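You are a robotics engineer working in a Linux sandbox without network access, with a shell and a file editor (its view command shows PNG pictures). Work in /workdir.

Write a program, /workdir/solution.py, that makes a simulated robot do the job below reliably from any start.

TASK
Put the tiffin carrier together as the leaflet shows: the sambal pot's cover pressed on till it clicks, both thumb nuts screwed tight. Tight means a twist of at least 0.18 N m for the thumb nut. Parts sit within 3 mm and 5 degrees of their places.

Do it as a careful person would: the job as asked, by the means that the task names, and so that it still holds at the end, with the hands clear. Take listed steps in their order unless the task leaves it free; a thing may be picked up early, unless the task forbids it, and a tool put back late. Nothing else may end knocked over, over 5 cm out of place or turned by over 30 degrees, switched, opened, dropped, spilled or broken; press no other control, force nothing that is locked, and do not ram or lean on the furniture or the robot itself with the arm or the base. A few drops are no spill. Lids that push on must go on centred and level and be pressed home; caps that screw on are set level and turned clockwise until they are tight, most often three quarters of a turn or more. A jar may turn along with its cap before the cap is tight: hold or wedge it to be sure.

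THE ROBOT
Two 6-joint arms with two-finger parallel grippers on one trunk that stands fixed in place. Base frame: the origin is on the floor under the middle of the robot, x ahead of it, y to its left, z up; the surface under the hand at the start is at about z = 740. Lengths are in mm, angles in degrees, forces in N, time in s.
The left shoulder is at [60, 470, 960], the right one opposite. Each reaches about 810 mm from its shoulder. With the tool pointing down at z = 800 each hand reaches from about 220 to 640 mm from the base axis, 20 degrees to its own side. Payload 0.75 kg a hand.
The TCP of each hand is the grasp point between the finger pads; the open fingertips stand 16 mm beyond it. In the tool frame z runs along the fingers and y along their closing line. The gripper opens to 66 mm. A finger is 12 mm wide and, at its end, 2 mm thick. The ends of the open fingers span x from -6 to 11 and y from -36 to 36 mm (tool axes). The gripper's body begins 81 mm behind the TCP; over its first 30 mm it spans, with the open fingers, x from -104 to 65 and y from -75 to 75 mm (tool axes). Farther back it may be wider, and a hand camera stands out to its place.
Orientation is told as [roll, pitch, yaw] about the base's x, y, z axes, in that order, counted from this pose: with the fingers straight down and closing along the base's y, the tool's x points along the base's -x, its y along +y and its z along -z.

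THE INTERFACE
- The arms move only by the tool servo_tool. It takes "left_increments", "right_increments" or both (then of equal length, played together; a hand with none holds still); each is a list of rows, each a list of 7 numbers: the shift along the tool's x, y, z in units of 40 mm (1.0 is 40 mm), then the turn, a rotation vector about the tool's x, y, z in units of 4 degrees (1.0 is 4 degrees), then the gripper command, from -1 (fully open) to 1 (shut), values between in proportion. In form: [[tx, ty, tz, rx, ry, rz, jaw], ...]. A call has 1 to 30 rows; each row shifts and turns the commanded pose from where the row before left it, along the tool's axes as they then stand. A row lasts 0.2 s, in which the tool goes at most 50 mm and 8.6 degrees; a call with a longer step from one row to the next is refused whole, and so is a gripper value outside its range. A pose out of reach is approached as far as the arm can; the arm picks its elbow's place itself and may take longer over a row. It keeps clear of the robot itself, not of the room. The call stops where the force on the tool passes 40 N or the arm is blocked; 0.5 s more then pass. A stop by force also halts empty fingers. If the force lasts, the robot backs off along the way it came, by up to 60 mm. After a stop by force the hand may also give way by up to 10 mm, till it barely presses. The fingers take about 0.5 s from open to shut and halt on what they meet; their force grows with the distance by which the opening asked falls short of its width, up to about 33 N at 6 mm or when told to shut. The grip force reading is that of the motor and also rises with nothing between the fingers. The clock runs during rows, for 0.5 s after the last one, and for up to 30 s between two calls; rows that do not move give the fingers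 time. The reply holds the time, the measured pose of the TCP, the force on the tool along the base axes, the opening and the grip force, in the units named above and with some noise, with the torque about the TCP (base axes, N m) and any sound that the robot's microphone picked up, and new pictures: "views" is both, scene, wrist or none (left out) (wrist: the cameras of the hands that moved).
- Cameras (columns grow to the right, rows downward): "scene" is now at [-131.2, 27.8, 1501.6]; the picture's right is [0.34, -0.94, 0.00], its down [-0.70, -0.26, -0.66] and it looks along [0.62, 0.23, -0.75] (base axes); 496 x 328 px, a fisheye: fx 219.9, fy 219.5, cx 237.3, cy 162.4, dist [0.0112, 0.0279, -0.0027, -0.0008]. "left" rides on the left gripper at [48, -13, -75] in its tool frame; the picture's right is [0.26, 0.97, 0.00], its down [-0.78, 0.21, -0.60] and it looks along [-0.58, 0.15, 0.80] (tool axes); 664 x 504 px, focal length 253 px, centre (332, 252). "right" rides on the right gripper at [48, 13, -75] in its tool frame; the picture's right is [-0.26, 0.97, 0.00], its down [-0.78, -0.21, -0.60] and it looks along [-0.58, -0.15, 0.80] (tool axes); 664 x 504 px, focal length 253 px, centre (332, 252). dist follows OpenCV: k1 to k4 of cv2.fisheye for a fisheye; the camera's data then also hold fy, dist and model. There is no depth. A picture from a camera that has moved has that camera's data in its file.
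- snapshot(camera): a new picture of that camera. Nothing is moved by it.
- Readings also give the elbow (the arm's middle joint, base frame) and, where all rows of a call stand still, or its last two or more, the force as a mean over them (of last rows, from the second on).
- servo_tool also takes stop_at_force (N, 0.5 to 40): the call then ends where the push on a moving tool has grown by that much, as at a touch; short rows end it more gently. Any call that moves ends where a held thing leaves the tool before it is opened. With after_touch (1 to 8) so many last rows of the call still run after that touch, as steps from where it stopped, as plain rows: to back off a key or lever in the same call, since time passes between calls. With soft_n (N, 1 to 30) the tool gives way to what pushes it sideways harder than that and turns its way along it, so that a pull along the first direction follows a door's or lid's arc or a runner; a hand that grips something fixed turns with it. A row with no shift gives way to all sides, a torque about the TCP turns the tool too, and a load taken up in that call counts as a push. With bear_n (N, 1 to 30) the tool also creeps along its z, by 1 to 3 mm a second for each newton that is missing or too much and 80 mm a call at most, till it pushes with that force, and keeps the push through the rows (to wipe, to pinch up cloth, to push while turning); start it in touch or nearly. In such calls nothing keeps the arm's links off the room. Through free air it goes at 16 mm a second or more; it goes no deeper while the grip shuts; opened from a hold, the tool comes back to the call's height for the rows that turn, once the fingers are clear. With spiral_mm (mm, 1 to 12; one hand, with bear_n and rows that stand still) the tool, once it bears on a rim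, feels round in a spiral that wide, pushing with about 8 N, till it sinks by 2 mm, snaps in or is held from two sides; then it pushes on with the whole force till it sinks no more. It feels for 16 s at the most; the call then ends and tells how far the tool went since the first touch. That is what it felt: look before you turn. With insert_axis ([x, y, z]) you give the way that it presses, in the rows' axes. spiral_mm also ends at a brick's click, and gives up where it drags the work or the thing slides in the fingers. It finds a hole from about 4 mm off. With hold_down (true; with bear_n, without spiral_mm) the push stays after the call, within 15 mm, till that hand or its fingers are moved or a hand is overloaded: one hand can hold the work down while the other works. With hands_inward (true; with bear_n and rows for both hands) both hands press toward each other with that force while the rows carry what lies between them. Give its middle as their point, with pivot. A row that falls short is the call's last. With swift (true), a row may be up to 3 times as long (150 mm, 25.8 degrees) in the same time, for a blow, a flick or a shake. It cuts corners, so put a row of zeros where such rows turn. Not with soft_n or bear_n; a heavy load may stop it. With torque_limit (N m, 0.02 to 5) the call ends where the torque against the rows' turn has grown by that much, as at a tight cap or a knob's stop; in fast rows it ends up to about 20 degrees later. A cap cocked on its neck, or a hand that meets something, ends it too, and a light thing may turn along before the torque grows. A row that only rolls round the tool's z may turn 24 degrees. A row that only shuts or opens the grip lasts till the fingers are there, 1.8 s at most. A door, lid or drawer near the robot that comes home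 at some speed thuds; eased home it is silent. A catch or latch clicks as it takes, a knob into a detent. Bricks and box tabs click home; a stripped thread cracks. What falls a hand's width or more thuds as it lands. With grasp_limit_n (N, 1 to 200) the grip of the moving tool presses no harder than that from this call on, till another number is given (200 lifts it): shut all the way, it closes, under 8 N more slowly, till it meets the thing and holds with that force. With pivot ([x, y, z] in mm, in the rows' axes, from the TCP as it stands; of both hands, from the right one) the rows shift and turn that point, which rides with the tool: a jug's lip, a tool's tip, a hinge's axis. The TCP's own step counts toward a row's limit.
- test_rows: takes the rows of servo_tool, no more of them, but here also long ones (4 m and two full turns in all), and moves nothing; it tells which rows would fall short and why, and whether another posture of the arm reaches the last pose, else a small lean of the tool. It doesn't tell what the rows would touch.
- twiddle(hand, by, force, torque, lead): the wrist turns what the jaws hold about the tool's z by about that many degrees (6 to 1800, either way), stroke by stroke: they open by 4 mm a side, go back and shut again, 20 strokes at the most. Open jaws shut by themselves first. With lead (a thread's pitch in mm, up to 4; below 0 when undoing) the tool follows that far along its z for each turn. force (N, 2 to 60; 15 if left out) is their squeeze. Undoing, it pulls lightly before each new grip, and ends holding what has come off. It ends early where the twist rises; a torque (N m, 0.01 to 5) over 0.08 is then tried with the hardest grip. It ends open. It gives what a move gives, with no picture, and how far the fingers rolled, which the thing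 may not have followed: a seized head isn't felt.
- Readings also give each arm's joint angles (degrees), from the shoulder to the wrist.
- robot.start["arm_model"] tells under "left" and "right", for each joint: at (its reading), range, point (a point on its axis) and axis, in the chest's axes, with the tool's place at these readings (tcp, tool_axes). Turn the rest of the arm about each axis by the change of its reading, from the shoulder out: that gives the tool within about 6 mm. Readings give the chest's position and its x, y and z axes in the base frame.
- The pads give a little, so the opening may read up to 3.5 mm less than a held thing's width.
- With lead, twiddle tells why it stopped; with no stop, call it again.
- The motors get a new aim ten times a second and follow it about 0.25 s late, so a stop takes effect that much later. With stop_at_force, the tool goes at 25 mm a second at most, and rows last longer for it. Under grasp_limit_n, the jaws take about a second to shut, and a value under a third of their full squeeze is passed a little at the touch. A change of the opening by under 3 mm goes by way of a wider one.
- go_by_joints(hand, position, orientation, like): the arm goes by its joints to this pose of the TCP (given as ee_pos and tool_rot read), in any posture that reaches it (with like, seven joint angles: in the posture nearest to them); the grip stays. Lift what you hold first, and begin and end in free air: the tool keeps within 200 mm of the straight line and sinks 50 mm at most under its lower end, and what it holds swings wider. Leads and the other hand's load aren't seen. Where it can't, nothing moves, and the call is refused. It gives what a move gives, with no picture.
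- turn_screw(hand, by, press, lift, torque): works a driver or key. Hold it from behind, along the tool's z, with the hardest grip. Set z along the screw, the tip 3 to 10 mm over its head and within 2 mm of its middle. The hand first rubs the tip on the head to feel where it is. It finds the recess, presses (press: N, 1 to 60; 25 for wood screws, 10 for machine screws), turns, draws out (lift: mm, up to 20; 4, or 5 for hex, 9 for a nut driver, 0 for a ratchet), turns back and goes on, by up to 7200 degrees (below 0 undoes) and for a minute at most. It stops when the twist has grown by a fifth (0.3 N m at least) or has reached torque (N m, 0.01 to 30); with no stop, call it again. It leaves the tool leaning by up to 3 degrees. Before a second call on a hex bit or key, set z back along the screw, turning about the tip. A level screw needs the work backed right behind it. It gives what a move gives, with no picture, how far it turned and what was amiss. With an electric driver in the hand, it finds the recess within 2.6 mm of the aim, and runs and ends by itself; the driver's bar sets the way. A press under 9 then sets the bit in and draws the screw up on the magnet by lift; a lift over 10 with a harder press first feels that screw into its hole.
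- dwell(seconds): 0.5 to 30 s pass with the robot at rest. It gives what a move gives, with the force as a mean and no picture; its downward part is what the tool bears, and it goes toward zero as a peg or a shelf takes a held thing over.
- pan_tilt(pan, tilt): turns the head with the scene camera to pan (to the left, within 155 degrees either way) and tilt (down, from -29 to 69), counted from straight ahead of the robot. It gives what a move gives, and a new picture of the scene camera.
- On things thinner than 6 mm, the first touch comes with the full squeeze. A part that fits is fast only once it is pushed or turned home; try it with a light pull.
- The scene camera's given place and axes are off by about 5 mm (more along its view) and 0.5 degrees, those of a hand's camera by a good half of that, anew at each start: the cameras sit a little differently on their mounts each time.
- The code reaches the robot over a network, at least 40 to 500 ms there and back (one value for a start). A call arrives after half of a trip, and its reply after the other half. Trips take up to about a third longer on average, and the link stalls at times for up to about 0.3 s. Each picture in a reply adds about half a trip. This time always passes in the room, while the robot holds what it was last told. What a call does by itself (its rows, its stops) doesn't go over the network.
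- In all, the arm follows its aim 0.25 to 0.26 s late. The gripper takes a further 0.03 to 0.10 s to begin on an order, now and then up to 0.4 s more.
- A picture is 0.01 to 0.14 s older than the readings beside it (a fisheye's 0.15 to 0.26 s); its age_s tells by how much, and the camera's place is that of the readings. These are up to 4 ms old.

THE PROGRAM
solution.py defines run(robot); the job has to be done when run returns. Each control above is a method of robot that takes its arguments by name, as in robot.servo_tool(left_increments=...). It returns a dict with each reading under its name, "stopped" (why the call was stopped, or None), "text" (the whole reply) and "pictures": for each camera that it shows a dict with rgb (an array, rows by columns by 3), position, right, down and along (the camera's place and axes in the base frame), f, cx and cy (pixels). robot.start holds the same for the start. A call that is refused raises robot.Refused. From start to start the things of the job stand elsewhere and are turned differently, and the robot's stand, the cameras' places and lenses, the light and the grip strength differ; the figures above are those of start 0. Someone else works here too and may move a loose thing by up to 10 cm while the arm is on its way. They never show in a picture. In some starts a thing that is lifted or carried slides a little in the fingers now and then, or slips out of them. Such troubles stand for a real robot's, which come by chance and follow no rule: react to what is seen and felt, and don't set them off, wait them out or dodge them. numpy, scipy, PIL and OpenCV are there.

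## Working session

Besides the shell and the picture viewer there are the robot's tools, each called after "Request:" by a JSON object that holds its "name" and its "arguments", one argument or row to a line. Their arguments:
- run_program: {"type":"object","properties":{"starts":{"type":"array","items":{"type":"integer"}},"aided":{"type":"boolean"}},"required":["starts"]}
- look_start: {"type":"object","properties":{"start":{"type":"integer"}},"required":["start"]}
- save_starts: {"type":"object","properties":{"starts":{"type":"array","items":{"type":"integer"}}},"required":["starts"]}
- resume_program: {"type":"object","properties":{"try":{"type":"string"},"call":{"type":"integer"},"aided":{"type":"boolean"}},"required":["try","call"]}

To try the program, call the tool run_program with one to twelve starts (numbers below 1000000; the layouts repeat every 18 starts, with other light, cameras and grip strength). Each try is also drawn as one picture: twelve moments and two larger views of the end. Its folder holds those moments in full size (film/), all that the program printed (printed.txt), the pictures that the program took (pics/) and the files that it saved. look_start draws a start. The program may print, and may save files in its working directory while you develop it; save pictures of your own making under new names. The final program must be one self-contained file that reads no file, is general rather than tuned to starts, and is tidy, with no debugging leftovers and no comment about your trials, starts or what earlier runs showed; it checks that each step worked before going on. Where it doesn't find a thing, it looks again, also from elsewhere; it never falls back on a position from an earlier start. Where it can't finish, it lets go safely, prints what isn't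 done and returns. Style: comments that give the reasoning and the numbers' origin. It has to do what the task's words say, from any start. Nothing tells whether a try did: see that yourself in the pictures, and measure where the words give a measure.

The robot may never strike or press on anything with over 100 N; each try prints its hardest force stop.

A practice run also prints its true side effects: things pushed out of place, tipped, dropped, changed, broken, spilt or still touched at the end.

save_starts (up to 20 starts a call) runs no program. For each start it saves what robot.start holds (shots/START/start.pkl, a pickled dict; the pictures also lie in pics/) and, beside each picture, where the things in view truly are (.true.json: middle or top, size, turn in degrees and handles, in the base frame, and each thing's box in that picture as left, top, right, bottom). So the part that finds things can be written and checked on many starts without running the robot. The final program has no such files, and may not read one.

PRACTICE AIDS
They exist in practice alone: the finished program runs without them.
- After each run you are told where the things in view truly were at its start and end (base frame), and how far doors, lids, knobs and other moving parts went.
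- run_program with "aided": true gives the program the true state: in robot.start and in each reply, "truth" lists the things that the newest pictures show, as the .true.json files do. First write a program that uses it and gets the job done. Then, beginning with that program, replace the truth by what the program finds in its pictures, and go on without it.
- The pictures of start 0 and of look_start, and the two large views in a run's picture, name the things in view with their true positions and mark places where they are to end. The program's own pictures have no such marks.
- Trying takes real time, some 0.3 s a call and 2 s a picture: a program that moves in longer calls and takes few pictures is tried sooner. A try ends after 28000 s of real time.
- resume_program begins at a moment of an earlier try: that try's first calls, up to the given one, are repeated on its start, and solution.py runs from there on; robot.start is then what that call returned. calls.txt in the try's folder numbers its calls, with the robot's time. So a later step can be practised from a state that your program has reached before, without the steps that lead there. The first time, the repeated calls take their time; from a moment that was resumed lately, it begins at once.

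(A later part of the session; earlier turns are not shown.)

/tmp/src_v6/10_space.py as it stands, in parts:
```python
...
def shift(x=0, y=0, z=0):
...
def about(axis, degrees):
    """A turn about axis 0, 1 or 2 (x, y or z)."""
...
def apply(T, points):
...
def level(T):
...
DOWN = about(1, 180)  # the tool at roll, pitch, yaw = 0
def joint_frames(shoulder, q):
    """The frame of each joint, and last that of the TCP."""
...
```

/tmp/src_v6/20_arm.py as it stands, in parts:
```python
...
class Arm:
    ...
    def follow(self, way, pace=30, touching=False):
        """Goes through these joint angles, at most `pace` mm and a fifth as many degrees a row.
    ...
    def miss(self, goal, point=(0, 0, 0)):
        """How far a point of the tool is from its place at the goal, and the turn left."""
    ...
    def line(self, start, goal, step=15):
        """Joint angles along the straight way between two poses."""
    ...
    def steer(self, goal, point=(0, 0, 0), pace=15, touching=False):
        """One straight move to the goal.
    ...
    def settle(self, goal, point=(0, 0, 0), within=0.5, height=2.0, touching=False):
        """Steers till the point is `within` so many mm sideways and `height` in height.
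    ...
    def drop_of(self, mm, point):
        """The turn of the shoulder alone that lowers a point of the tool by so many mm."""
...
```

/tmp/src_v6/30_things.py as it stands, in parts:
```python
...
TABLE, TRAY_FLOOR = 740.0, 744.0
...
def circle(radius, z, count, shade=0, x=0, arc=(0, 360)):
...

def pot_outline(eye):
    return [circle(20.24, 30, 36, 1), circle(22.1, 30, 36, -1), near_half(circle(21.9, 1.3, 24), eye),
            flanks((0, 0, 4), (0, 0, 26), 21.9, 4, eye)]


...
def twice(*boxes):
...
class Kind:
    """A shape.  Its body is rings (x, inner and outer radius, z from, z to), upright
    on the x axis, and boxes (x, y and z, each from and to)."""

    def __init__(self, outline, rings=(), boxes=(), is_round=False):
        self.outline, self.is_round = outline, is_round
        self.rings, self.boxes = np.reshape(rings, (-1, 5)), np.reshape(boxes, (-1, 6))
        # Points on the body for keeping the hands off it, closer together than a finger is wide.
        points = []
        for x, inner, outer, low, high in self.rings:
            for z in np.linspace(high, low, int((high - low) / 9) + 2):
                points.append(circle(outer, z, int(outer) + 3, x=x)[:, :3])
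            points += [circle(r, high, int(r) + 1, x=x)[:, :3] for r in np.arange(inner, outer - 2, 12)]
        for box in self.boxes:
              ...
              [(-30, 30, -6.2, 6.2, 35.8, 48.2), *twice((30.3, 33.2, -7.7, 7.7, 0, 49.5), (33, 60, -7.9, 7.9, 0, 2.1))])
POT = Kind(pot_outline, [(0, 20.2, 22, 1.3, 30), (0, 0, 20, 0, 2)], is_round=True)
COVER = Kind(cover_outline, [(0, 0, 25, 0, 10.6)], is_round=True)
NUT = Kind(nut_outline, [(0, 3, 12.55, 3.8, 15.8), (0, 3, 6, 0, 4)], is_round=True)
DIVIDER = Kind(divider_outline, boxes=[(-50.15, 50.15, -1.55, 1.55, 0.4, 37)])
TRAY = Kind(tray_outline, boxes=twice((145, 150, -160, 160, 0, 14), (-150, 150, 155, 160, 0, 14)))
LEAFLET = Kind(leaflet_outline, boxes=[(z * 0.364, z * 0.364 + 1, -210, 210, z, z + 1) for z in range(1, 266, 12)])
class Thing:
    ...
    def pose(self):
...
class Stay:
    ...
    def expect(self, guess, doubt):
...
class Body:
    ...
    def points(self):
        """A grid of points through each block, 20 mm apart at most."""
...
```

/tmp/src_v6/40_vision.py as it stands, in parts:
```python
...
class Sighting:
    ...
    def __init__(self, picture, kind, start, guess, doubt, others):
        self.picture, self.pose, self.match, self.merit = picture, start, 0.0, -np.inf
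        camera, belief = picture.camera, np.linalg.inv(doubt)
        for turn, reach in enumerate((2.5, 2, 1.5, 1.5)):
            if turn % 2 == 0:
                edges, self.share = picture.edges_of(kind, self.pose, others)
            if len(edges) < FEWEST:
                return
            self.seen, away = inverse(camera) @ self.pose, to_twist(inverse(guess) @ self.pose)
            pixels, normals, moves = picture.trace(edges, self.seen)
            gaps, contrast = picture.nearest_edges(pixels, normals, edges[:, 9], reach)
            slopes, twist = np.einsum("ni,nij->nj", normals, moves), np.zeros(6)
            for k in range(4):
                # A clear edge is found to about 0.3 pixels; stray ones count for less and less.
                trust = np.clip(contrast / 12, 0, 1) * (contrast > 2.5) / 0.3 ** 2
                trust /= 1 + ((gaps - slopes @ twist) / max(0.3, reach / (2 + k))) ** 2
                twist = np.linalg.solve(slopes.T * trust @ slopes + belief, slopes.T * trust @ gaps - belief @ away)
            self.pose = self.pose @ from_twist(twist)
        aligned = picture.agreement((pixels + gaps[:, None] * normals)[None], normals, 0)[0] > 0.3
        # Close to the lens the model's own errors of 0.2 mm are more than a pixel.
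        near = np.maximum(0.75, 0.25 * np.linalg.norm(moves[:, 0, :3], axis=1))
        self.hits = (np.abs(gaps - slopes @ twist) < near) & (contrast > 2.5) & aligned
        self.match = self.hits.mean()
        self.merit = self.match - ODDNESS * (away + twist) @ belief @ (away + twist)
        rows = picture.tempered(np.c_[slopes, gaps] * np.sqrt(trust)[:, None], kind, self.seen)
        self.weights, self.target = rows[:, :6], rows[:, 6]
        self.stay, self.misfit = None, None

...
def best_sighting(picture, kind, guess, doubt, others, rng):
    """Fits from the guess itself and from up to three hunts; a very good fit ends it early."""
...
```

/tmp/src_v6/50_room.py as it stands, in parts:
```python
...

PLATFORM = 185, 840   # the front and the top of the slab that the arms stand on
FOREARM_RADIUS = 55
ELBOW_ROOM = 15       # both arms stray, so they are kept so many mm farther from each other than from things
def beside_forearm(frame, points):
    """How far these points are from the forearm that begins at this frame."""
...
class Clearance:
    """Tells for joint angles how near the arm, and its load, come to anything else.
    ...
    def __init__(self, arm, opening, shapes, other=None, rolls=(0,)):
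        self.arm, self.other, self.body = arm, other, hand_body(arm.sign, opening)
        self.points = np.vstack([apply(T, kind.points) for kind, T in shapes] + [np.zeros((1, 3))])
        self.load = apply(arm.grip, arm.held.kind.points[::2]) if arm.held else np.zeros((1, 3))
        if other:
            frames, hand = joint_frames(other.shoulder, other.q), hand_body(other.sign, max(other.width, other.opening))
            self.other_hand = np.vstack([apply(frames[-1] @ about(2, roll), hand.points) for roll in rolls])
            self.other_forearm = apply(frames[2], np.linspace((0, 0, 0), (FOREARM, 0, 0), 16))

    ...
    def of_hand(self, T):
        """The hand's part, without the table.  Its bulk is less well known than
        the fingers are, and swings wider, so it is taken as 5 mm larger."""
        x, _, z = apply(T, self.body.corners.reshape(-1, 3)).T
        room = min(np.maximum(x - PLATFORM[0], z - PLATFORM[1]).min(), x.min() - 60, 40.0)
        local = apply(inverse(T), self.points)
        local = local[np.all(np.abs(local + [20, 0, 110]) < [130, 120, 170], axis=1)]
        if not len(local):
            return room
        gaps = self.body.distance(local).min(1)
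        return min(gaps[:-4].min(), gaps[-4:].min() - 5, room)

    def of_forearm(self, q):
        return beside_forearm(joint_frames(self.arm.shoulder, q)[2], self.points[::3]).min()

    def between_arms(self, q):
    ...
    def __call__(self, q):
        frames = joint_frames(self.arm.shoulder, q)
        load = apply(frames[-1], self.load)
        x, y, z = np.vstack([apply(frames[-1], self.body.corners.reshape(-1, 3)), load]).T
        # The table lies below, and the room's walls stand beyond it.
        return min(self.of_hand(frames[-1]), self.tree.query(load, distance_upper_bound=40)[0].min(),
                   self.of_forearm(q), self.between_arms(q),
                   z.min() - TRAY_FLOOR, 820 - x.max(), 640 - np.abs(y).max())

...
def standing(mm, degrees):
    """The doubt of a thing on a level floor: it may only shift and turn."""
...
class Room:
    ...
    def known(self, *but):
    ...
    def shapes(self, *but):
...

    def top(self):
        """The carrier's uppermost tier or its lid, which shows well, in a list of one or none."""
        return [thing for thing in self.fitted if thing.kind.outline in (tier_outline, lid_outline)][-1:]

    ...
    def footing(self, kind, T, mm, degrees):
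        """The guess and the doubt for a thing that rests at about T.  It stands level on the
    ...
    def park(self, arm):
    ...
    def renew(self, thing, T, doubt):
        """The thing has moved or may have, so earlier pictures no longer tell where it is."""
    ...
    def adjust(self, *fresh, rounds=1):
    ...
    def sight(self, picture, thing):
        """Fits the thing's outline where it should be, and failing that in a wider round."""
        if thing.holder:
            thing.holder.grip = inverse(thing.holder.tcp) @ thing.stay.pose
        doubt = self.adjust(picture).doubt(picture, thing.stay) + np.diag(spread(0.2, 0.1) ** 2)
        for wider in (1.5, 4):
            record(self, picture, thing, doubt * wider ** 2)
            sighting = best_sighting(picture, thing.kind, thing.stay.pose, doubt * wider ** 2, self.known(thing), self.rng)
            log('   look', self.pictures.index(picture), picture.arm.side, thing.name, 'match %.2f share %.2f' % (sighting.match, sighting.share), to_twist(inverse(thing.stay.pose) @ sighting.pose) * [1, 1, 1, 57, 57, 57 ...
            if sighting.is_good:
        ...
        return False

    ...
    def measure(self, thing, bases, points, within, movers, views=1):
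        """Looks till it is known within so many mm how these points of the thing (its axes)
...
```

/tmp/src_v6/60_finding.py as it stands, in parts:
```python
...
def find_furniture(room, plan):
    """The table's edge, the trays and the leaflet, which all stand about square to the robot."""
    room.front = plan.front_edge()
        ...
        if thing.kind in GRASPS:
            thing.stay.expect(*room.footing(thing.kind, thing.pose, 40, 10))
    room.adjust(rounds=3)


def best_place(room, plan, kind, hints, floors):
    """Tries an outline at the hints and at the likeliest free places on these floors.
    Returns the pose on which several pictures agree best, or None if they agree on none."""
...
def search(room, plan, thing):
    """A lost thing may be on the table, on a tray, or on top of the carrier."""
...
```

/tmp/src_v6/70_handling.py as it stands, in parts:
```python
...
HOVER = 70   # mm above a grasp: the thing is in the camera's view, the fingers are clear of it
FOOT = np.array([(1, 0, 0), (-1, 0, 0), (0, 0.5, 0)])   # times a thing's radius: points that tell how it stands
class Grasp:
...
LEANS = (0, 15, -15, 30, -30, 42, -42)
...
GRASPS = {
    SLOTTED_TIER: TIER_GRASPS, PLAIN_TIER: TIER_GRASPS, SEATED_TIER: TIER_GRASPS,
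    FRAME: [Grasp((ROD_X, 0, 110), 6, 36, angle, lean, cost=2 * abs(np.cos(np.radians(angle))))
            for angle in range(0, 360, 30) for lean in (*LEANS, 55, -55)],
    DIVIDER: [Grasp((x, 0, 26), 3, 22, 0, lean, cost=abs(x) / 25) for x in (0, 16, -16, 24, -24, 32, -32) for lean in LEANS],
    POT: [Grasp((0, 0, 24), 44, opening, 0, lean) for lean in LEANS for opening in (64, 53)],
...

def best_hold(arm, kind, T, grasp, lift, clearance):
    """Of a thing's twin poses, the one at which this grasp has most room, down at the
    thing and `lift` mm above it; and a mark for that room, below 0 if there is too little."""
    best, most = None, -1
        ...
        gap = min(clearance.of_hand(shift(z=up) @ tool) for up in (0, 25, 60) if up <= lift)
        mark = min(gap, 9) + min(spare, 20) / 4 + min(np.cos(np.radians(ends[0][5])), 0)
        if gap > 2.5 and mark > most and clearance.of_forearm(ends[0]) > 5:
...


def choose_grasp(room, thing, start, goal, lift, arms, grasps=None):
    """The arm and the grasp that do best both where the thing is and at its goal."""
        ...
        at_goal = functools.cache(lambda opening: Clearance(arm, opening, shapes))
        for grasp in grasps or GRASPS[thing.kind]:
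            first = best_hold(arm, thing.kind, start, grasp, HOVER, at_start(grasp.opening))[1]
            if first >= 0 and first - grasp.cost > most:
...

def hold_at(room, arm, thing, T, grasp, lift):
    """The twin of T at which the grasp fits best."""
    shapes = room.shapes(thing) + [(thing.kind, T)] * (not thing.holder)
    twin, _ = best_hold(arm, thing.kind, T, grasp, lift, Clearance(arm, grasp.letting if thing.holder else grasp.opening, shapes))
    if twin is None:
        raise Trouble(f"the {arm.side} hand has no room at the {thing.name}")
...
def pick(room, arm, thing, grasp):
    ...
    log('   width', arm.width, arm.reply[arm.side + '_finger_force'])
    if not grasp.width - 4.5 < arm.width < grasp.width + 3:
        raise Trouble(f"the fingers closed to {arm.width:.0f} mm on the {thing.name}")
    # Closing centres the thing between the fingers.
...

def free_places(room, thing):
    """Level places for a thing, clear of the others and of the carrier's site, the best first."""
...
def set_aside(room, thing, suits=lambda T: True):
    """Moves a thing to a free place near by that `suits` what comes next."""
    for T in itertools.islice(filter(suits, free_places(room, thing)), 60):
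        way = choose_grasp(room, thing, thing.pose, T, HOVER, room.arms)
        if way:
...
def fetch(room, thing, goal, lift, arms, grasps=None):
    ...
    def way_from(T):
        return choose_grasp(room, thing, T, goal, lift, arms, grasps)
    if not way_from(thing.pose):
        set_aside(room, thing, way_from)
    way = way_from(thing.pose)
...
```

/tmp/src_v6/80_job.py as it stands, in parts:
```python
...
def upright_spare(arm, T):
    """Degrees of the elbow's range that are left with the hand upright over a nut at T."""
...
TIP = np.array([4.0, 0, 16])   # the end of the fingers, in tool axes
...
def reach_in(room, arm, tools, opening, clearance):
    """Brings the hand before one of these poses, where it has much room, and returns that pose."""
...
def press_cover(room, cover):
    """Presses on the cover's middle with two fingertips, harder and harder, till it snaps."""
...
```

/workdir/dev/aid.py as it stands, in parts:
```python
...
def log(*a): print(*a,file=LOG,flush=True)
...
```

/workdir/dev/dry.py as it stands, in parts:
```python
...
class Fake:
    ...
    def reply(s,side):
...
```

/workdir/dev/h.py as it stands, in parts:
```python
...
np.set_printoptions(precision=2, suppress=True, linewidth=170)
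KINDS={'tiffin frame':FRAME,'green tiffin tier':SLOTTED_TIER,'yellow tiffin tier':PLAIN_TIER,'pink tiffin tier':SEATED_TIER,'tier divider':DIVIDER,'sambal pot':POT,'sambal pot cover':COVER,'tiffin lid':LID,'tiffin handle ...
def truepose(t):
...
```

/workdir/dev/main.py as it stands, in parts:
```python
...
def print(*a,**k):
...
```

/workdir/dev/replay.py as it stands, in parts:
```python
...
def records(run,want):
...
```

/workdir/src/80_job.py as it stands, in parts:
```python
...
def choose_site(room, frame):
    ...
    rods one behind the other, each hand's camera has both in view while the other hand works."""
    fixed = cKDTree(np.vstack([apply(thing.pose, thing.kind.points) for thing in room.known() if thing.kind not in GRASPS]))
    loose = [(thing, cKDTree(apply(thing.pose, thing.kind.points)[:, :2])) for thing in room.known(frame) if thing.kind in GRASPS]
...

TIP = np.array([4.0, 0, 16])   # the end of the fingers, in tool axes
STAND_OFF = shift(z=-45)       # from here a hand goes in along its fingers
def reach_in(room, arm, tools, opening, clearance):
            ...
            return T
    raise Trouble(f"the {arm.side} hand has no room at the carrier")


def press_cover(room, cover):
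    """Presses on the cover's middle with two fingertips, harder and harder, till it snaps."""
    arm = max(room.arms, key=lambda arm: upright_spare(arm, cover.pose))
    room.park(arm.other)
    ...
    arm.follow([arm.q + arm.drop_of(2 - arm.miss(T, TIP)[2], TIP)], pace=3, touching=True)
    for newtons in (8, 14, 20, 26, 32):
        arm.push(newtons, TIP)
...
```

View /tmp/m.png

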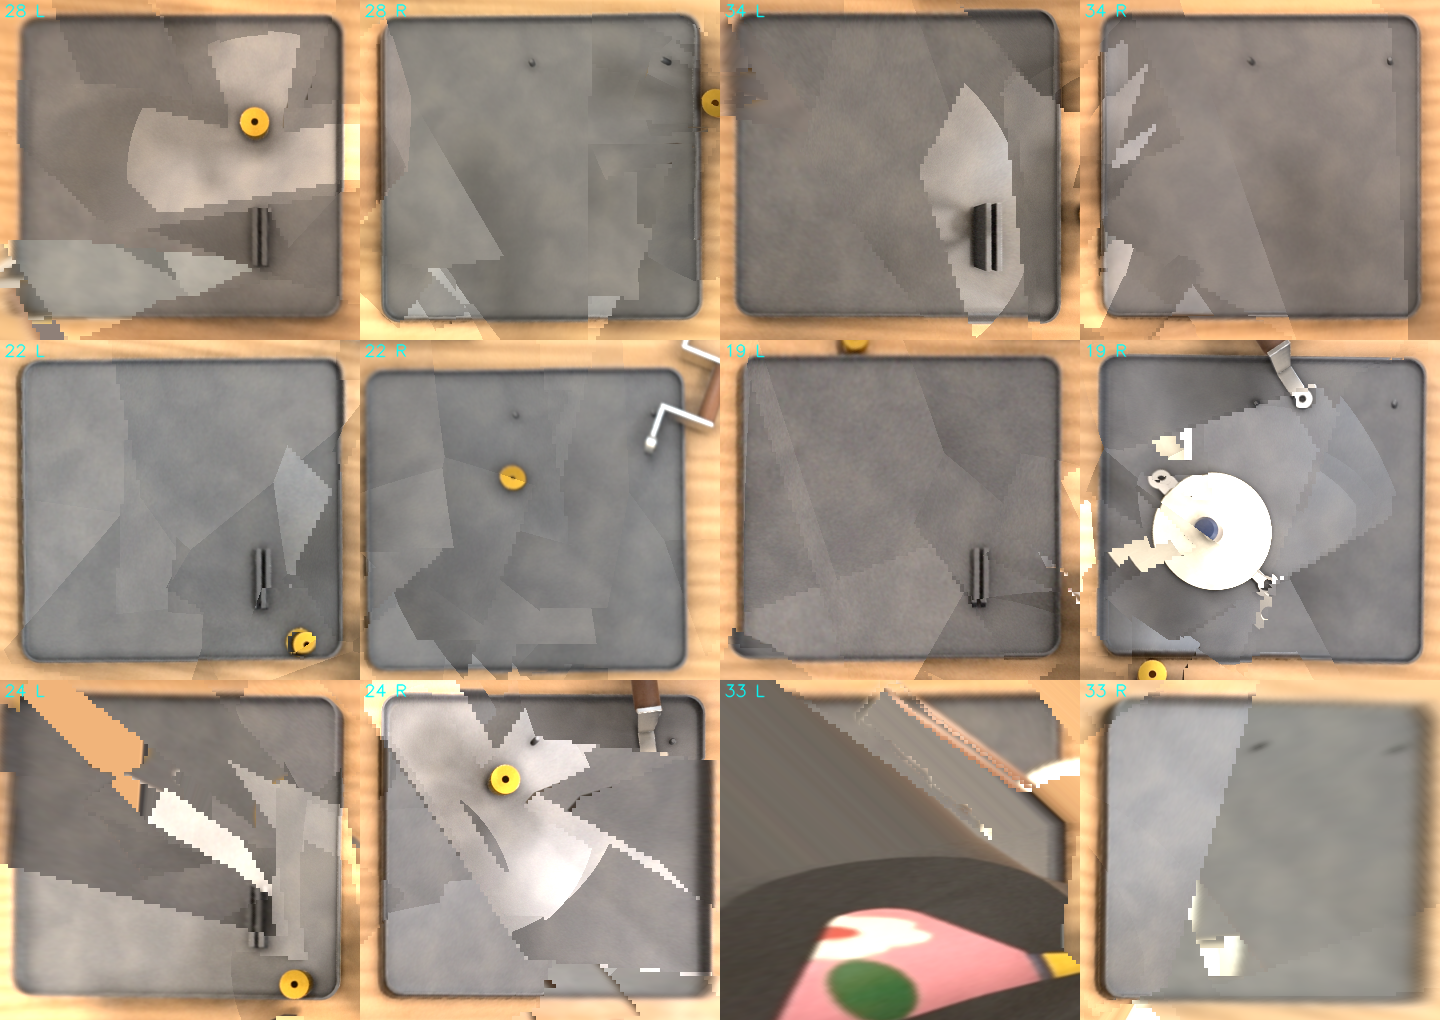

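```bash
cd /workdir; grep -n -B3 -A4 -E "width (26.5|52.1)" runs/02[12]*/log.txt | cut -c1-230; echo; for s in 18 19 21 23 24 25 27 28 30 33 34; do echo "== $s entries: $(awk '/^   entered/{n++} /^DONE (fit|clos|start)/{printf "%d ",n;n=0}' runs/022_start$s/log.txt)"; grep -E "^TIGHTENED" runs/022_start$s/log.txt | cut -c1-150; done
```

```text
runs/021_start4/log.txt-503-  measured blur 0.99 true [581.0, -197.0, 750.0] yaw 160.0 tilt 0 | est [ 580.6 -198.1  749.5] yaw 87.9 tilt 0.8
runs/021_start4/log.txt-504-   look 95 right sambal pot cover match 0.94 share 1.00 [-0.22  0.   -0.03  0.54  0.85  0.09] sd 1.1
runs/021_start4/log.txt-505-pick sambal pot cover right miss [ 0.42  0.42 -0.54 -0.09  0.08 -0.13] [ 28.  65. -51.   0.  76. -60.]
runs/021_start4/log.txt:506:   width 52.1 27.1
runs/021_start4/log.txt-507-   view right blur 3.32 -> 1.31 stays
runs/021_start4/log.txt-508-   look 96 right sambal pot cover match 0.90 share 0.94 [ 1.84  2.48 -0.16  0.78 -5.81 -0.26] sd 4.1
runs/021_start4/log.txt-509-  measured blur 0.75 true [574.0, -201.0, 797.0] yaw 164.0 tilt 6 | est [ 573.3 -201.7  796.4] yaw 88.1 tilt 5.7
runs/021_start4/log.txt-510-   view left blur 3.80 -> 2.03 moves
--
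runs/022_start24/log.txt-1032-  measured blur 1.05 true [310.0, 135.0, 752.0] yaw -168.0 tilt 0 | est [306.6 137.4 752.1] yaw 83.2 tilt 2.2
runs/022_start24/log.txt-1033-   look 189 left thumb nut match 0.92 share 1.00 [ 0.15  0.16 -0.52  0.26  1.04  0.04] sd 1.6
runs/022_start24/log.txt-1034-pick thumb nut left miss [ 0.19  0.65  0.41 -0.03 -0.04  0.02] [ -53.   33.   13.   -0.   46. -136.]
runs/022_start24/log.txt:1035:   width 26.5 26.5
runs/022_start24/log.txt-1036-   view left blur 3.31 -> 1.40 stays
runs/022_start24/log.txt-1037-   look 190 left thumb nut match 0.91 share 0.69 [-0.34 -0.1  -1.39 -0.06  1.4  -0.  ] sd 4.1
runs/022_start24/log.txt-1038-  measured blur 0.84 true [310.0, 136.0, 820.0] yaw -171.0 tilt 0 | est [307.3 138.1 819.4] yaw 83.6 tilt 1.2
runs/022_start24/log.txt-1039-   view left blur 3.81 -> 2.34 stays

== 18 entries: 1 1 1 1 1 1 1 1 1 6 
TIGHTENED [0.   0.08 0.05 0.06 0.12]
TIGHTENED [0.   0.04 0.04 0.04 0.12 0.13 0.23 0.29]
TIGHTENED [0.  0.3]
== 19 entries: 1 1 1 1 1 1 1 1 1 8 
TIGHTENED [0.   0.06 0.06 0.06 0.08 0.1 ]
TIGHTENED [0.   0.1  0.06 0.04 0.07 0.06 0.06 0.11 0.14 0.27]
TIGHTENED [0.   0.27]
== 21 entries: 1 1 1 1 1 2 1 1 1 5 
TIGHTENED [0.   0.05 0.05 0.03 0.08]
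TIGHTENED [0.   0.04 0.02 0.06 0.17 0.23 0.27]
TIGHTENED [0.   0.26]
== 23 entries: 1 1 1 1 1 1 1 3 1 5 
TIGHTENED [0.   0.02 0.04 0.05 0.04 0.14]
TIGHTENED [0.   0.04 0.06 0.06 0.1  0.16 0.28]
TIGHTENED [0.   0.29]
== 24 entries: 1 1 1 1 3 1 2 1 1 4 
TIGHTENED [0.   0.03 0.04 0.03 0.05 0.11]
TIGHTENED [0.   0.02 0.04 0.09 0.12 0.2  0.27]
TIGHTENED [0.   0.29]
== 25 entries: 1 1 1 1 1 1 1 1 2 7 
TIGHTENED [0.   0.02 0.02 0.04 0.02 0.14]
TIGHTENED [0.   0.04 0.05 0.08 0.09 0.16 0.22 0.27]
TIGHTENED [0.   0.27]
== 27 entries: 1 1 1 1 1 4 2 1 2 2 
TIGHTENED [0.   0.02 0.04 0.01 0.04 0.1 ]
TIGHTENED [0.   0.01 0.04 0.07 0.1  0.19 0.26]
TIGHTENED [0.   0.27]
== 28 entries: 1 1 1 1 1 2 1 1 1 5 
TIGHTENED [0.   0.05 0.07 0.08 0.05 0.1 ]
TIGHTENED [0.   0.06 0.05 0.09 0.05 0.07 0.12 0.19 0.29]
TIGHTENED [0.   0.28]
== 30 entries: 1 1 1 1 1 3 1 1 1 3 
TIGHTENED [0.   0.04 0.   0.03 0.13]
TIGHTENED [0.   0.08 0.09 0.08 0.07 0.07 0.09 0.1  0.14 0.19 0.28]
TIGHTENED [0.   0.27]
== 33 entries: 1 1 1 1 1 2 1 1 11 1 
TIGHTENED [0.   0.03 0.05 0.05 0.04 0.11]
TIGHTENED [0.   0.01 0.02 0.03 0.12 0.09 0.17 0.28]
TIGHTENED [0.   0.29]
== 34 entries: 1 1 1 1 1 1 1 1 2 2 
TIGHTENED [0.   0.04 0.05 0.04 0.07 0.11]
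TIGHTENED [0.   0.06 0.06 0.11 0.1  0.13 0.19 0.27]
TIGHTENED [0.   0.28]
```

```bash
cd /workdir; for s in 18 25 33; do echo "== $s"; awk '/^DONE fitting the tiffin handle/{p=1} /^DONE starting the second/{p=0} p' runs/022_start$s/log.txt | grep -E "^(   (settled|entered|SEEN|NUT)|  measured|DONE|fetch)" | sed -E 's/ yaw [-0-9.]+ tilt [0-9.]+//g' | cut -c1-190 | awk '/measured/{m=$0;next} /settled/{print m} {print}' | tail -n 32; done
```

```text
== 18
DONE fitting the tiffin handle 940.1
fetch thumb nut right [ 0.  0. 11.] 0.0
  measured blur 0.80 true [316.0, -237.0, 821.0] | est [ 311.1 -242.5  821.2]
   settled [ 0.31  0.36 -0.    0.15 -0.08 -0.08]
   entered [-0.51 -0.09  2.61  0.24 -0.11 -0.09]
   SEEN [ 1.31 -0.17 -3.33]
   NUT at [1.47 0.19 0.74] [ 63.  26. -12.   2.  74.  29.] true [277.0, -36.0, 912.0] | est [274.7 -40.2 913.2]
DONE starting the first nut 1122.3
fetch thumb nut left [ 0.  0. 11.] 0.0
  measured blur 0.78 true [330.0, 176.0, 819.0] | est [330.1 170.3 819.8]
   settled [-0.07  0.11  2.74 -0.06 -0.08  0.03]
   entered [ 1.11 -0.99 -0.01 -0.1  -0.15  0.01]
  measured blur 0.78 true [330.0, 176.0, 819.0] | est [330.1 170.3 819.8]
   settled [ 0.22 -0.45 -0.44  0.16 -0.13 -0.04]
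   entered [ 0.89 -0.03  1.29  0.19 -0.15 -0.08]
  measured blur 0.78 true [330.0, 176.0, 819.0] | est [330.1 170.3 819.8]
   settled [ 0.32 -0.69 -0.58 -0.04 -0.13  0.09]
   entered [-0.08  0.24  0.15  0.03 -0.02  0.07]
  measured blur 0.78 true [330.0, 176.0, 819.0] | est [330.1 170.3 819.8]
   settled [ 0.05  0.59 -1.52  0.23 -0.02 -0.04]
   entered [-0.2   1.55  1.14  0.14 -0.01  0.03]
  measured blur 0.78 true [330.0, 176.0, 819.0] | est [330.1 170.3 819.8]
   settled [-0.07  0.08 -0.39  0.24  0.12 -0.31]
   entered [-0.13  0.82  1.24  0.37  0.15 -0.25]
  measured blur 0.78 true [330.0, 176.0, 819.0] | est [330.1 170.3 819.8]
   settled [ 0.21  0.41 -0.24  0.02  0.03  0.06]
   entered [ 0.69 -0.95  4.44 -0.64 -0.55  0.03]
   SEEN [ 0.45  1.06 -4.19]
   NUT at [0.45 1.06 0.21] [-53.  41. -37.  -0.  85. -85.] true [389.0, 39.0, 912.0] | est [387.3  33.6 912.6]
== 25
   settled [-0.58 -0.1   1.85 -0.04  0.03  0.14]
   entered [ 0.49 -0.23  5.   -0.3  -0.26  0.29]
   SEEN [ 0.84  0.58 -5.37]
   NUT at [ 0.84  0.58 -0.97] [-53.  43. -41.   1.  88. -87.] true [388.0, 33.0, 912.0] | est [391.3  34.4 911.2]
DONE starting the first nut 1360.8
fetch thumb nut right [ 0.  0. 11.] 0.0
  measured blur 0.79 true [475.0, -222.0, 821.0] | est [ 477.8 -221.2  820.2]
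   settled [-0.34  0.14  1.    0.08 -0.21  0.14]
   entered [ 0.58 -2.5   1.62  0.02 -0.47  0.04]
  measured blur 0.79 true [475.0, -222.0, 821.0] | est [ 477.8 -221.2  820.2]
   settled [-0.01  0.57  0.26  0.17  0.03  0.01]
   entered [ 0.52 -0.66  2.25  0.06 -0.15  0.01]
   SEEN [ 0.85 -0.07 -0.28]
  measured blur 0.60 true [272.0, -42.0, 916.0] | est [273.8 -41.  916.6] true [329.0, -6.0, 894.0] | est [331.5  -4.9 893.7]
   settled [ 0.04 -0.43 -0.53 -0.31  0.13  0.38]
   entered [-0.66 -0.18  2.69 -0.03  0.06  0.4 ]
   SEEN [ 2.24  0.82 -0.4 ]
  measured blur 0.46 true [273.0, -43.0, 915.0] | est [275.1 -40.8 916.6] true [329.0, -6.0, 894.0] | est [331.4  -4.8 894. ]
   settled [ 0.12 -0.28  0.51 -0.   -0.07  0.06]
   entered [ 0.25  0.74  2.6   0.41 -0.18  0.07]
   SEEN [2.83 1.23 0.67]
  measured blur 0.59 true [273.0, -42.0, 916.0] | est [275.7 -39.7 917.8] true [329.0, -6.0, 894.0] | est [331.4  -4.  894.3]
   settled [-0.44 -0.12 -0.83 -0.   -0.    0.15]
   entered [-0.1  -0.26  1.01  0.15 -0.26  0.26]
  measured blur 0.59 true [273.0, -42.0, 916.0] | est [275.7 -39.7 917.8] true [329.0, -6.0, 894.0] | est [331.4  -4.  894.3]
   settled [ 0.15  0.17  1.85 -0.06 -0.07 -0.01]
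   entered [ 0.57  0.38  1.74 -0.09 -0.2  -0.  ]
  measured blur 0.59 true [273.0, -42.0, 916.0] | est [275.7 -39.7 917.8] true [329.0, -6.0, 894.0] | est [331.4  -4.  894.3]
   settled [ 0.31  0.24 -1.13  0.02 -0.16 -0.02]
   entered [ 1.01  2.34  6.43  1.12 -0.69 -0.1 ]
   SEEN [-2.23  0.24 -5.36]
   NUT at [-2.23  0.24 -0.96] [ 63.  27. -12.   1.  75.  31.] true [272.0, -43.0, 912.0] | est [271.2 -44.  911.4]
== 33
   SEEN [ 1.41 -0.82 -0.38]
  measured blur 0.29 true [334.0, -26.0, 916.0] | est [334.9 -26.7 916.3] true [382.0, 23.0, 894.0] | est [382.8  21.6 893.6]
   settled [-0.15 -0.09 -1.14 -0.24 -0.07  0.23]
   entered [-0.04 -0.75  1.26 -0.12 -0.17  0.23]
  measured blur 0.29 true [334.0, -26.0, 916.0] | est [334.9 -26.7 916.3] true [382.0, 23.0, 894.0] | est [382.8  21.6 893.6]
   settled [-0.01  0.21 -1.25 -0.03  0.13  0.1 ]
   entered [-0.11  0.9   1.74  0.24  0.02  0.1 ]
  measured blur 0.29 true [334.0, -26.0, 916.0] | est [334.9 -26.7 916.3] true [382.0, 23.0, 894.0] | est [382.8  21.6 893.6]
   settled [ 0.12  0.22  0.79 -0.02 -0.12 -0.24]
   entered [ 0.88  0.52  3.58  0.25 -0.35 -0.14]
   SEEN [ 0.31 -0.15 -2.  ]
  measured blur 0.56 true [333.0, -26.0, 915.0] | est [333.3 -27.2 914.6] true [382.0, 23.0, 894.0] | est [382.3  21.8 893.2]
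   settled [-0.2  -0.39 -0.4  -0.25  0.18  0.09]
   entered [ 0.01 -0.4   0.43 -0.19  0.02  0.19]
  measured blur 0.56 true [333.0, -26.0, 915.0] | est [333.3 -27.2 914.6] true [382.0, 23.0, 894.0] | est [382.3  21.8 893.2]
   settled [-0.25 -0.51 -0.38  0.04  0.17  0.02]
   entered [-1.06 -1.32  0.82 -0.11  0.37  0.2 ]
  measured blur 0.56 true [333.0, -26.0, 915.0] | est [333.3 -27.2 914.6] true [382.0, 23.0, 894.0] | est [382.3  21.8 893.2]
   settled [-0.38 -0.08 -0.27 -0.12 -0.06  0.37]
   entered [-0.9  -0.01  1.22 -0.12  0.13  0.36]
  measured blur 0.56 true [333.0, -26.0, 915.0] | est [333.3 -27.2 914.6] true [382.0, 23.0, 894.0] | est [382.3  21.8 893.2]
   settled [-0.1   0.24  0.48  0.08  0.18 -0.  ]
   entered [ 1.11  0.65  3.18  0.35 -0.19  0.  ]
   SEEN [ 1.38  0.1  -2.7 ]
   NUT at [-0.4  -0.55 -1.4 ] [ 58.  36. -28.   1.  82.  11.] true [332.0, -26.0, 912.0] | est [333.5 -28.4 911. ]
DONE starting the first nut 1745.9
fetch thumb nut left [ 0.  0. 11.] 0.0
  measured blur 0.81 true [442.0, 271.0, 822.0] | est [445.4 269.8 821.1]
   settled [-0.38 -0.46 -1.17 -0.19  0.24 -0.41]
   entered [-0.5  -0.52  4.51 -0.33  0.12 -0.35]
   SEEN [-0.7  -2.96 -2.79]
   NUT at [-1.16 -0.47  1.61] [-48.  44. -42.   1.  87.  86.] true [431.0, 62.0, 912.0] | est [432.4  59.6 914.1]
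```

```bash
cd /workdir; for s in 18 19 30; do echo "== $s"; grep -E "^(   turn|tighten|   steady)" runs/022_start$s/log.txt | cut -c1-190 | tail -n 9; done
```

```text
== 18
   turn right 0.01 0.04 -0.01 0.01 w 24.6 33.0 true [273.0, -32.0, 907.0] yaw 90.0 tilt 0 
   turn right 0.03 0.03 0.04 0.04 w 24.4 33.0 true [273.0, -33.0, 906.0] yaw 10.0 tilt 0 
   turn right 0.12 w 24.9 33.0 true [273.0, -33.0, 906.0] yaw -9.0 tilt 0 
   turn right 0.12 0.06 0.13 0.12 0.11 0.10 0.15 0.07 0.08 0.09 w 24.4 32.5 true [272.0, -33.0, 906.0] yaw -30.0 tilt 0 
   turn right 0.15 0.14 0.16 0.14 0.15 0.17 0.17 0.23 0.23 0.22 w 24.4 32.7 true [271.0, -31.0, 906.0] yaw -57.0 tilt 0 
   turn right 0.22 0.28 0.29 w 24.4 33.4 true [270.0, -30.0, 906.0] yaw -65.0 tilt 0 
   steady 24.9 9.6 [-0.99 -0.59  0.56 -0.16 -0.02  0.67]
tighten left 0.26 friction 0.069
   turn left 0.06 0.10 0.24 0.27 0.32 w 24.4 33.3 true [389.0, 41.0, 906.0] yaw 167.0 tilt 0 
== 19
   turn right 0.02 -0.00 0.05 0.06 0.08 -0.03 0.03 0.06 0.06 0.04 w 24.5 26.0 true [284.0, -34.0, 907.0] yaw -136.0 tilt 0 
   turn right 0.07 0.06 0.03 0.02 0.02 0.06 0.04 0.03 0.07 0.02 w 24.5 25.8 true [283.0, -33.0, 907.0] yaw -166.0 tilt 0 
   turn right 0.03 0.04 0.06 0.06 0.04 0.04 0.06 0.02 0.05 0.06 w 24.5 26.0 true [282.0, -32.0, 907.0] yaw 164.0 tilt 0 
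   turn right 0.01 0.06 0.06 0.08 0.08 0.13 0.08 0.08 0.12 0.09 w 24.5 26.2 true [281.0, -30.0, 906.0] yaw 134.0 tilt 0 
   turn right 0.12 0.09 0.08 0.09 0.10 0.08 0.13 0.08 0.15 0.13 w 24.6 25.8 true [280.0, -29.0, 906.0] yaw 105.0 tilt 0 
   turn right 0.10 0.16 0.15 0.22 0.17 0.18 0.18 0.20 0.25 0.28 w 24.6 26.9 true [277.0, -25.0, 906.0] yaw 75.0 tilt 0 
   steady 25.5 7.1 [ 0.61 -0.07  1.34 -0.01 -0.28 -0.07]
tighten left 0.26 friction 0.079
   turn left 0.29 0.16 0.20 0.16 0.12 0.12 0.15 0.27 0.28 w 24.5 26.4 true [393.0, 53.0, 906.0] yaw 106.0 tilt 0 
== 30
   turn right 0.05 0.03 0.06 0.07 0.07 0.07 0.07 0.07 0.06 0.06 w 25.0 32.9 true [271.0, -36.0, 907.0] yaw 164.0 tilt 0 
   turn right 0.02 0.09 -0.00 0.06 0.10 0.07 0.08 0.05 0.05 0.07 w 25.0 32.7 true [270.0, -35.0, 907.0] yaw 136.0 tilt 0 
   turn right 0.03 0.04 0.03 0.08 0.09 0.05 0.13 0.07 0.11 0.07 w 25.0 33.3 true [270.0, -35.0, 907.0] yaw 107.0 tilt 0 
   turn right 0.04 0.09 0.10 0.12 0.13 0.12 0.09 0.11 0.12 0.16 w 25.0 33.1 true [270.0, -34.0, 906.0] yaw 79.0 tilt 0 
   turn right 0.15 0.18 0.17 0.22 0.17 0.15 0.13 0.15 0.15 0.23 w 24.2 32.5 true [267.0, -31.0, 907.0] yaw 60.0 tilt 0 
   turn right 0.20 0.23 0.24 0.24 0.25 0.27 0.24 0.33 w 24.2 33.0 true [266.0, -29.0, 906.0] yaw 37.0 tilt 0 
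   steady 25.3 9.9 [ 1.02  0.2  -0.04  0.32 -0.16 -0.05]
tighten left 0.26 friction 0.097
   turn left 0.23 0.22 0.03 0.13 0.14 0.27 0.28 w 24.4 33.0 true [388.0, 35.0, 906.0] yaw -80.0 tilt 0 
```

```bash
cd /workdir; cat > /tmp/tg.py <<'E'
import re,glob,sys
for f in sorted(glob.glob('/workdir/runs/'+sys.argv[1]+'*/log.txt')):
    L=open(f).read().split('\n'); idx=[i for i,l in enumerate(L) if l.startswith('tighten ')]
    if len(idx)<3: continue
    i=idx[-1]; lid=lambda l:re.search(r'yaw (\S+)',l)[1]
    before=[l for l in L[:i] if l.startswith('  measured')][-1]; after=[l for l in L[i:] if l.startswith('  measured')][0]
    cen=[l for l in L[i:] if l.startswith('   centred')][0]; turns=[l for l in L[i:] if l.startswith('   turn')]
    print(f.split('/')[-2],'nut',lid(cen),'->',lid(turns[-1]),'lid',lid(before),'->',lid(after),'|',' / '.join(re.search(r'turn \w+ (.*) w ',t)[1] for t in turns),L[i].split()[-1])
E
python3 /tmp/tg.py '02[12]'
```

```text
021_start11 nut 35.0 -> 31.0 lid -167.0 -> -166.0 | 0.26 / 0.16 0.12 0.05 0.11 0.25 0.28 0.103
021_start13 nut -30.0 -> -35.0 lid -167.0 -> -166.0 | 0.37 0.084
021_start14 nut 44.0 -> 40.0 lid -150.0 -> -151.0 | 0.34 0.106
021_start17 nut 20.0 -> 9.0 lid 32.0 -> 31.0 | 0.28 0.084
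021_start2 nut -72.0 -> -88.0 lid 137.0 -> 130.0 | 0.06 0.20 / 0.07 0.18 0.24 0.16 0.18 0.19 0.16 0.08 0.08 0.01 / -0.01 0.05 0.14 0.23 0.17 0.17 0.16 0.10 0.13 0.10 / -0.02 -0.01 0.06 0.16 0.27 0.18 0.15 0.15 0.11 0.13 / 0.05 0.04 0.05 0.11 0.14 0.28 0.17 0.16 0.11 -0.03 0.101
022_start18 nut 172.0 -> 167.0 lid -149.0 -> -150.0 | 0.06 0.10 0.24 0.27 0.32 0.069
022_start19 nut 107.0 -> 106.0 lid -148.0 -> -145.0 | 0.29 0.16 0.20 0.16 0.12 0.12 0.15 0.27 0.28 0.079
022_start21 nut -104.0 -> -109.0 lid -147.0 -> -147.0 | 0.22 0.24 0.23 0.17 0.07 0.24 0.28 0.079
022_start23 nut 74.0 -> 71.0 lid 33.0 -> 33.0 | 0.20 0.21 0.19 0.14 0.09 0.03 0.08 0.20 0.26 0.33 0.102
022_start24 nut 156.0 -> 155.0 lid -156.0 -> -156.0 | 0.25 0.20 0.19 0.19 0.09 0.16 0.24 0.33 0.117
022_start25 nut -34.0 -> -35.0 lid -150.0 -> -150.0 | 0.13 0.26 0.28 0.112
022_start27 nut -128.0 -> -132.0 lid -147.0 -> -150.0 | 0.12 0.08 0.09 0.23 0.22 0.32 0.116
022_start28 nut -100.0 -> -102.0 lid -149.0 -> -148.0 | 0.23 0.16 0.12 0.13 0.23 0.32 0.078
022_start30 nut -78.0 -> -80.0 lid 28.0 -> 28.0 | 0.23 0.22 0.03 0.13 0.14 0.27 0.28 0.097
022_start33 nut 103.0 -> 101.0 lid -138.0 -> -138.0 | 0.27 0.32 0.084
022_start34 nut 81.0 -> 80.0 lid 28.0 -> 28.0 | 0.09 0.18 0.25 0.30 0.096
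```

```bash
cd /workdir; python3 - <<'E'
import re
def sub(f,a,b,n=1):
    p='src/'+f; s=open(p).read(); assert s.count(a)>=1,(f,a); assert n!=1 or s.count(a)==1,(f,a,s.count(a)); open(p,'w').write(s.replace(a,b))
T='30_things.py'
sub(T,'''def pot_outline(eye):
    return [circle(20.24, 30, 36, 1), circle(22.1, 30, 36, -1), near_half''','''def pot_outline(eye):
    """The rim is a light line; from afar, blur makes it some 2.5 pixels wide."""
    half = np.clip(np.linalg.norm(eye) / 200, 0.93, 2)
    return [circle(21.17 - half, 30, 36, 1), circle(21.17 + half, 30, 36, -1), near_half''')
sub(T,'''    on the x axis, and boxes (x, y and z, each from and to)."""

    def __init__(self, outline, rings=(), boxes=(), is_round=False):
        self.outline, self.is_round = outline, is_round''','''    on the x axis, and boxes (x, y and z, each from and to).  `plain` is the share
    of its outline that shows as edges at best."""

    def __init__(self, outline, rings=(), boxes=(), is_round=False, plain=1.0):
        self.outline, self.is_round, self.plain = outline, is_round, plain''')
sub(T,'''POT = Kind(pot_outline, [(0, 20.2, 22, 1.3, 30), (0, 0, 20, 0, 2)], is_round=True)''',
'''# The pot mirrors what is round it, so one side of its rim often does not show.
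POT = Kind(pot_outline, [(0, 20.2, 22, 1.3, 30), (0, 0, 20, 0, 2)], is_round=True, plain=0.8)''')
sub(T,'''TRAY = Kind(tray_outline, boxes=twice((145, 150, -160, 160, 0, 14), (-150, 150, 155, 160, 0, 14)))''',
'''RACK = Kind(None, boxes=[(-30, 30, -9, 9, 0, 11)])   # the divider stands in it at first
# A tray is its rim, and the two low pegs that it may have at the back.
TRAY = Kind(tray_outline, boxes=[*twice((145, 150, -160, 160, 0, 14), (-150, 150, 155, 160, 0, 14)),
                                 (104, 110, 6, 12, 4, 9), (104, 110, -132, -126, 4, 9)])''')
sub('40_vision.py','self.match = self.hits.mean()','self.match = min(self.hits.mean() / kind.plain, 1)')
R='50_room.py'
sub(R,'''PLATFORM = 185, 840   # the front and the top of the slab that the arms stand on
''','''PLATFORM = 185, 590, 840   # the front, the side and the top of the slab that the arms stand on
''')
sub(R,'''        self.load = apply(arm.grip, arm.held.kind.points[::2]) if arm.held else np.zeros((1, 3))
''','''        self.load = apply(arm.grip, arm.held.kind.points[::2]) if arm.held else np.zeros((1, 3))
        # A wall may stand right beside the slab or the table, which ends 310 mm or more beyond a tray's middle.
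        self.wall = max([PLATFORM[1]] + [arm.sign * T[1, 3] + 290 for kind, T in shapes if kind is TRAY])
''')
sub(R,'''        x, _, z = apply(T, self.body.corners.reshape(-1, 3)).T
        room = min(np.maximum(x - PLATFORM[0], z - PLATFORM[1]).min(), x.min() - 60, 40.0)
''','''        x, y, z = apply(T, self.body.corners.reshape(-1, 3)).T
        room = min(np.maximum(x - PLATFORM[0], z - PLATFORM[2]).min(), x.min() - 60, self.wall - np.abs(y).max(), 40.0)
''')
sub(R,'''        return beside_forearm(joint_frames(self.arm.shoulder, q)[2], self.points[::3]).min()
''','''        """The forearm's part.  Its elbow swings outward when the hand is drawn in."""
        elbow = joint_frames(self.arm.shoulder, q)[2]
        return min(beside_forearm(elbow, self.points[::3]).min(), self.wall - abs(elbow[1, 3]) - FOREARM_RADIUS)
''')
sub(R,'''        # The table lies below, and the room's walls stand beyond it.
''','''        # The table lies below, and a wall stands behind it.
''')
sub(R,'820 - x.max(), 640 - np.abs(y).max())','820 - x.max(), self.wall - np.abs(y).max())')
sub(R,'''    def top(self):''','''    def furniture(self):
        return [(thing.kind, thing.pose) for thing in self.known() if thing.kind in (TRAY, RACK, LEAFLET)]

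    def top(self):''')
F='60_finding.py'
sub(F,'''    """The table's edge, the trays and the leaflet, which all stand about square to the robot."""''',
'''    """The table's edge, the trays and the leaflet, which all stand about square to the robot; and the rack."""''')
sub(F,'''            thing.stay.expect(*room.footing(thing.kind, thing.pose, 40, 10))
    room.adjust(rounds=3)
''','''            thing.stay.expect(*room.footing(thing.kind, thing.pose, 40, 10))
        if thing.kind is DIVIDER:
            room.things.append(Thing("rack", RACK))
            room.renew(room.things[-1], level(thing.pose), standing(1, 1))
    room.adjust(rounds=3)
''')
H='70_handling.py'
sub(H,'''def best_hold(arm, kind, T, grasp, lift, clearance):
    """Of a thing's twin poses, the one at which this grasp has most room, down at the
    thing and `lift` mm above it; and a mark for that room, below 0 if there is too little."""''',
'''def best_hold(arm, kind, T, grasp, lift, clearance, shut=None):
    """Of a thing's twin poses, the one at which this grasp has most room, down at the
    thing and `lift` mm above it; and a mark for that room, below 0 if there is too little.
    `shut` is the clearance of the fingers once they have closed."""''')
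sub(H,'''        mark = min(gap, 9) + min(spare''','''        gap = min(gap, shut.of_hand(tool)) if shut else gap
        mark = min(gap, 9) + min(spare''')
sub(H,'''def choose_grasp(room''','''def shut_on(room, arm, width):
    """No tray's rim may be pinched with a thing.  A tray is placed to within 5 mm, so the fingers are taken 2 mm farther in."""
    return Clearance(arm, max(width - 4, 0), room.furniture())


def choose_grasp(room''')
sub(H,'''        for grasp in grasps or GRASPS[thing.kind]:
            first = best_hold(arm, thing.kind, start, grasp, HOVER, at_start(grasp.opening))[1]''',
'''        shut = shut_on(room, arm, GRASPS[thing.kind][0].width)
        for grasp in grasps or GRASPS[thing.kind]:
            first = best_hold(arm, thing.kind, start, grasp, HOVER, at_start(grasp.opening), shut)[1]''')
sub(H,'''    shapes = room.shapes(thing) + [(thing.kind, T)] * (not thing.holder)
    twin, _ = best_hold(arm, thing.kind, T, grasp, lift, Clearance(arm, grasp.letting if thing.holder else grasp.opening, shapes))
''','''    if thing.holder:
        clearances = [Clearance(arm, grasp.letting, room.shapes(thing))]
    else:
        clearances = [Clearance(arm, grasp.opening, room.shapes()), shut_on(room, arm, grasp.width)]
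    twin, _ = best_hold(arm, thing.kind, T, grasp, lift, *clearances)
''')
sub(H,'''    if not grasp.width - 4.5 < arm.width < grasp.width + 3:
''','''    # The pads give by up to 3.5 mm; a wider reading means that something else is caught too.
    if not grasp.width - 4.5 < arm.width < grasp.width + 1.5:
''')
J='80_job.py'
s=open('src/'+J).read()
a=s.index('TIP = np.array'); b=s.index('def press_cover'); moved=s[a:b]; s=s[:a]+s[b:]
a=s.index('    arm = max(room.arms, key=lambda arm: upright_spare(arm, cover.pose))'); b=s.index('    for newtons in (8')
s=s[:a]+'    arm, T = touch_top(room, cover, LEANS[:3], pot)\n'+s[b:]
s=s.replace('def press_cover(room, cover):','def press_cover(room, cover, pot):').replace('    press_cover(room, cover)\n','    press_cover(room, cover, pot)\n')
s=s.replace("np.vstack([apply(thing.pose, thing.kind.points) for thing in room.known() if thing.kind not in GRASPS])","np.vstack([apply(T, kind.points) for kind, T in room.furniture()])")
open('src/'+J,'w').write(s)
moved=moved.replace('has no room at the carrier','has no room to reach in')
sub(H,'def free_places(room',moved+'''def touch_top(room, thing, leans, *under):
    """Sets two fingertips on a flat thing's top.  Returns the arm and the pose of its hand."""
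    arm = min(room.arms, key=lambda arm: np.linalg.norm(thing.pose[:3, 3] - arm.shoulder))
    room.park(arm.other)
    top, opening = level(thing.pose) @ shift(z=thing.kind.height), 0.8 * thing.kind.radius
    tools = [top @ about(2, angle) @ about(1, lean) @ DOWN @ shift(*-TIP) for angle in range(0, 360, 15) for lean in leans]
    T = reach_in(room, arm, tools, opening, Clearance(arm, opening, room.shapes(thing, *under), arm.other))
    arm.settle(shift(z=7) @ T, TIP, within=1.2, height=3)
    arm.follow([arm.q + arm.drop_of(2 - arm.miss(T, TIP)[2], TIP)], pace=3, touching=True)
    return arm, T


def drag_free(room, thing):
    """A low thing in a tray's corner leaves the fingers no room.  It is then drawn
    out by its top, with the hand sent 5 mm too low, which gives about as many newtons."""
    if thing.kind not in (COVER, NUT) or thing.pose[2, 3] > TRAY_FLOOR + 6:
        return
    if choose_grasp(room, thing, thing.pose, thing.pose, HOVER, room.arms):
        return
    room.renew(thing, *room.footing(thing.kind, thing.pose, 2, 1.5))
    room.measure(thing, [], FOOT * thing.kind.radius, 1.5, room.arms)
    others = cKDTree(np.vstack([apply(T, kind.points) for kind, T in room.shapes(thing)])[:, :2])
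    slide = max((shift(*25 * about(2, angle)[:3, 0]) for angle in range(0, 360, 15)),
                key=lambda slide: others.query((slide @ thing.pose)[:2, 3])[0])
    arm, T = touch_top(room, thing, LEANS)
    log('drag', thing.name, slide[:3, 3], arm.miss(T, TIP), arm.reply[arm.side + '_wrist_force'])
    arm.follow(list(arm.line(shift(z=-5) @ T, slide @ shift(z=-5) @ T, step=4)), pace=3, touching=True)
    log('   dragged', arm.miss(T, TIP), arm.reply[arm.side + '_wrist_force'])
    arm.steer(shift(z=HOVER) @ arm.tcp, touching=True)
    room.renew(thing, *room.footing(thing.kind, slide @ thing.pose, 8, 1.5))
    room.measure(thing, [], FOOT * thing.kind.radius, 2.5, room.arms)


def free_places(room''')
sub(H,'''    """Moves a thing to a free place near by that `suits` what comes next."""
''','''    """Moves a thing to a free place near by that `suits` what comes next."""
    drag_free(room, thing)
''')
sub(H,'''    if not way_from(thing.pose):
        set_aside''','''    drag_free(room, thing)
    if not way_from(thing.pose):
        set_aside''')
E
sed -i "s/'tiffin leaflet':LEAFLET}/'tiffin leaflet':LEAFLET,'rack':RACK}/" dev/h.py
cat > /tmp/p4.py <<'E'
exec(open('/workdir/dev/replay.py').read())
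rng=np.random.default_rng(0); A=[];B=[]
for run in ('022_start21','022_start22','021_start16','021_start15','021_start14','022_start33'):
    a=[];b=[]
    for r,P,o in records(run,lambda r:r['name']=='sambal pot'):
        s=best_sighting(P,POT,r['T'],r['doubt'],o,rng)
        if s.share>.3:
            a.append((s.match,s.is_good))
            for k in range(2):
                an=rng.uniform(0,360); T=shift(*rng.uniform(25,70)*about(2,an)[:3,0])@r['T']
                f=best_sighting(P,POT,T,r['doubt']*16/2.25,o,rng)
                if f.share>.3 and np.linalg.norm((f.pose-s.pose)[:3,3])>8: b.append((f.match,f.is_good))
    a=np.array(a,float);b=np.array(b,float); print(run,'true',len(a),'rejected',int((1-a[:,1]).sum()),np.percentile(a[:,0],[0,10,50]),'| false',len(b),'accepted',int(b[:,1].sum()),np.percentile(b[:,0],[50,90,100]))
E
python3 /tmp/p4.py
```

```text
022_start21 true 36 rejected 0 [0.68 0.75 0.89] | false 42 accepted 1 [0.25 0.34 0.87]
022_start22 true 23 rejected 3 [0.47 0.55 0.87] | false 31 accepted 0 [0.2  0.33 0.37]
021_start16 true 28 rejected 6 [0.42 0.52 0.79] | false 37 accepted 0 [0.19 0.28 0.47]
021_start15 true 24 rejected 1 [0.52 0.58 0.94] | false 34 accepted 0 [0.26 0.39 0.47]
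021_start14 true 24 rejected 1 [0.26 0.69 0.85] | false 23 accepted 1 [0.21 0.29 1.  ]
022_start33 true 25 rejected 1 [0.53 0.64 0.89] | false 29 accepted 0 [0.16 0.3  0.37]
```

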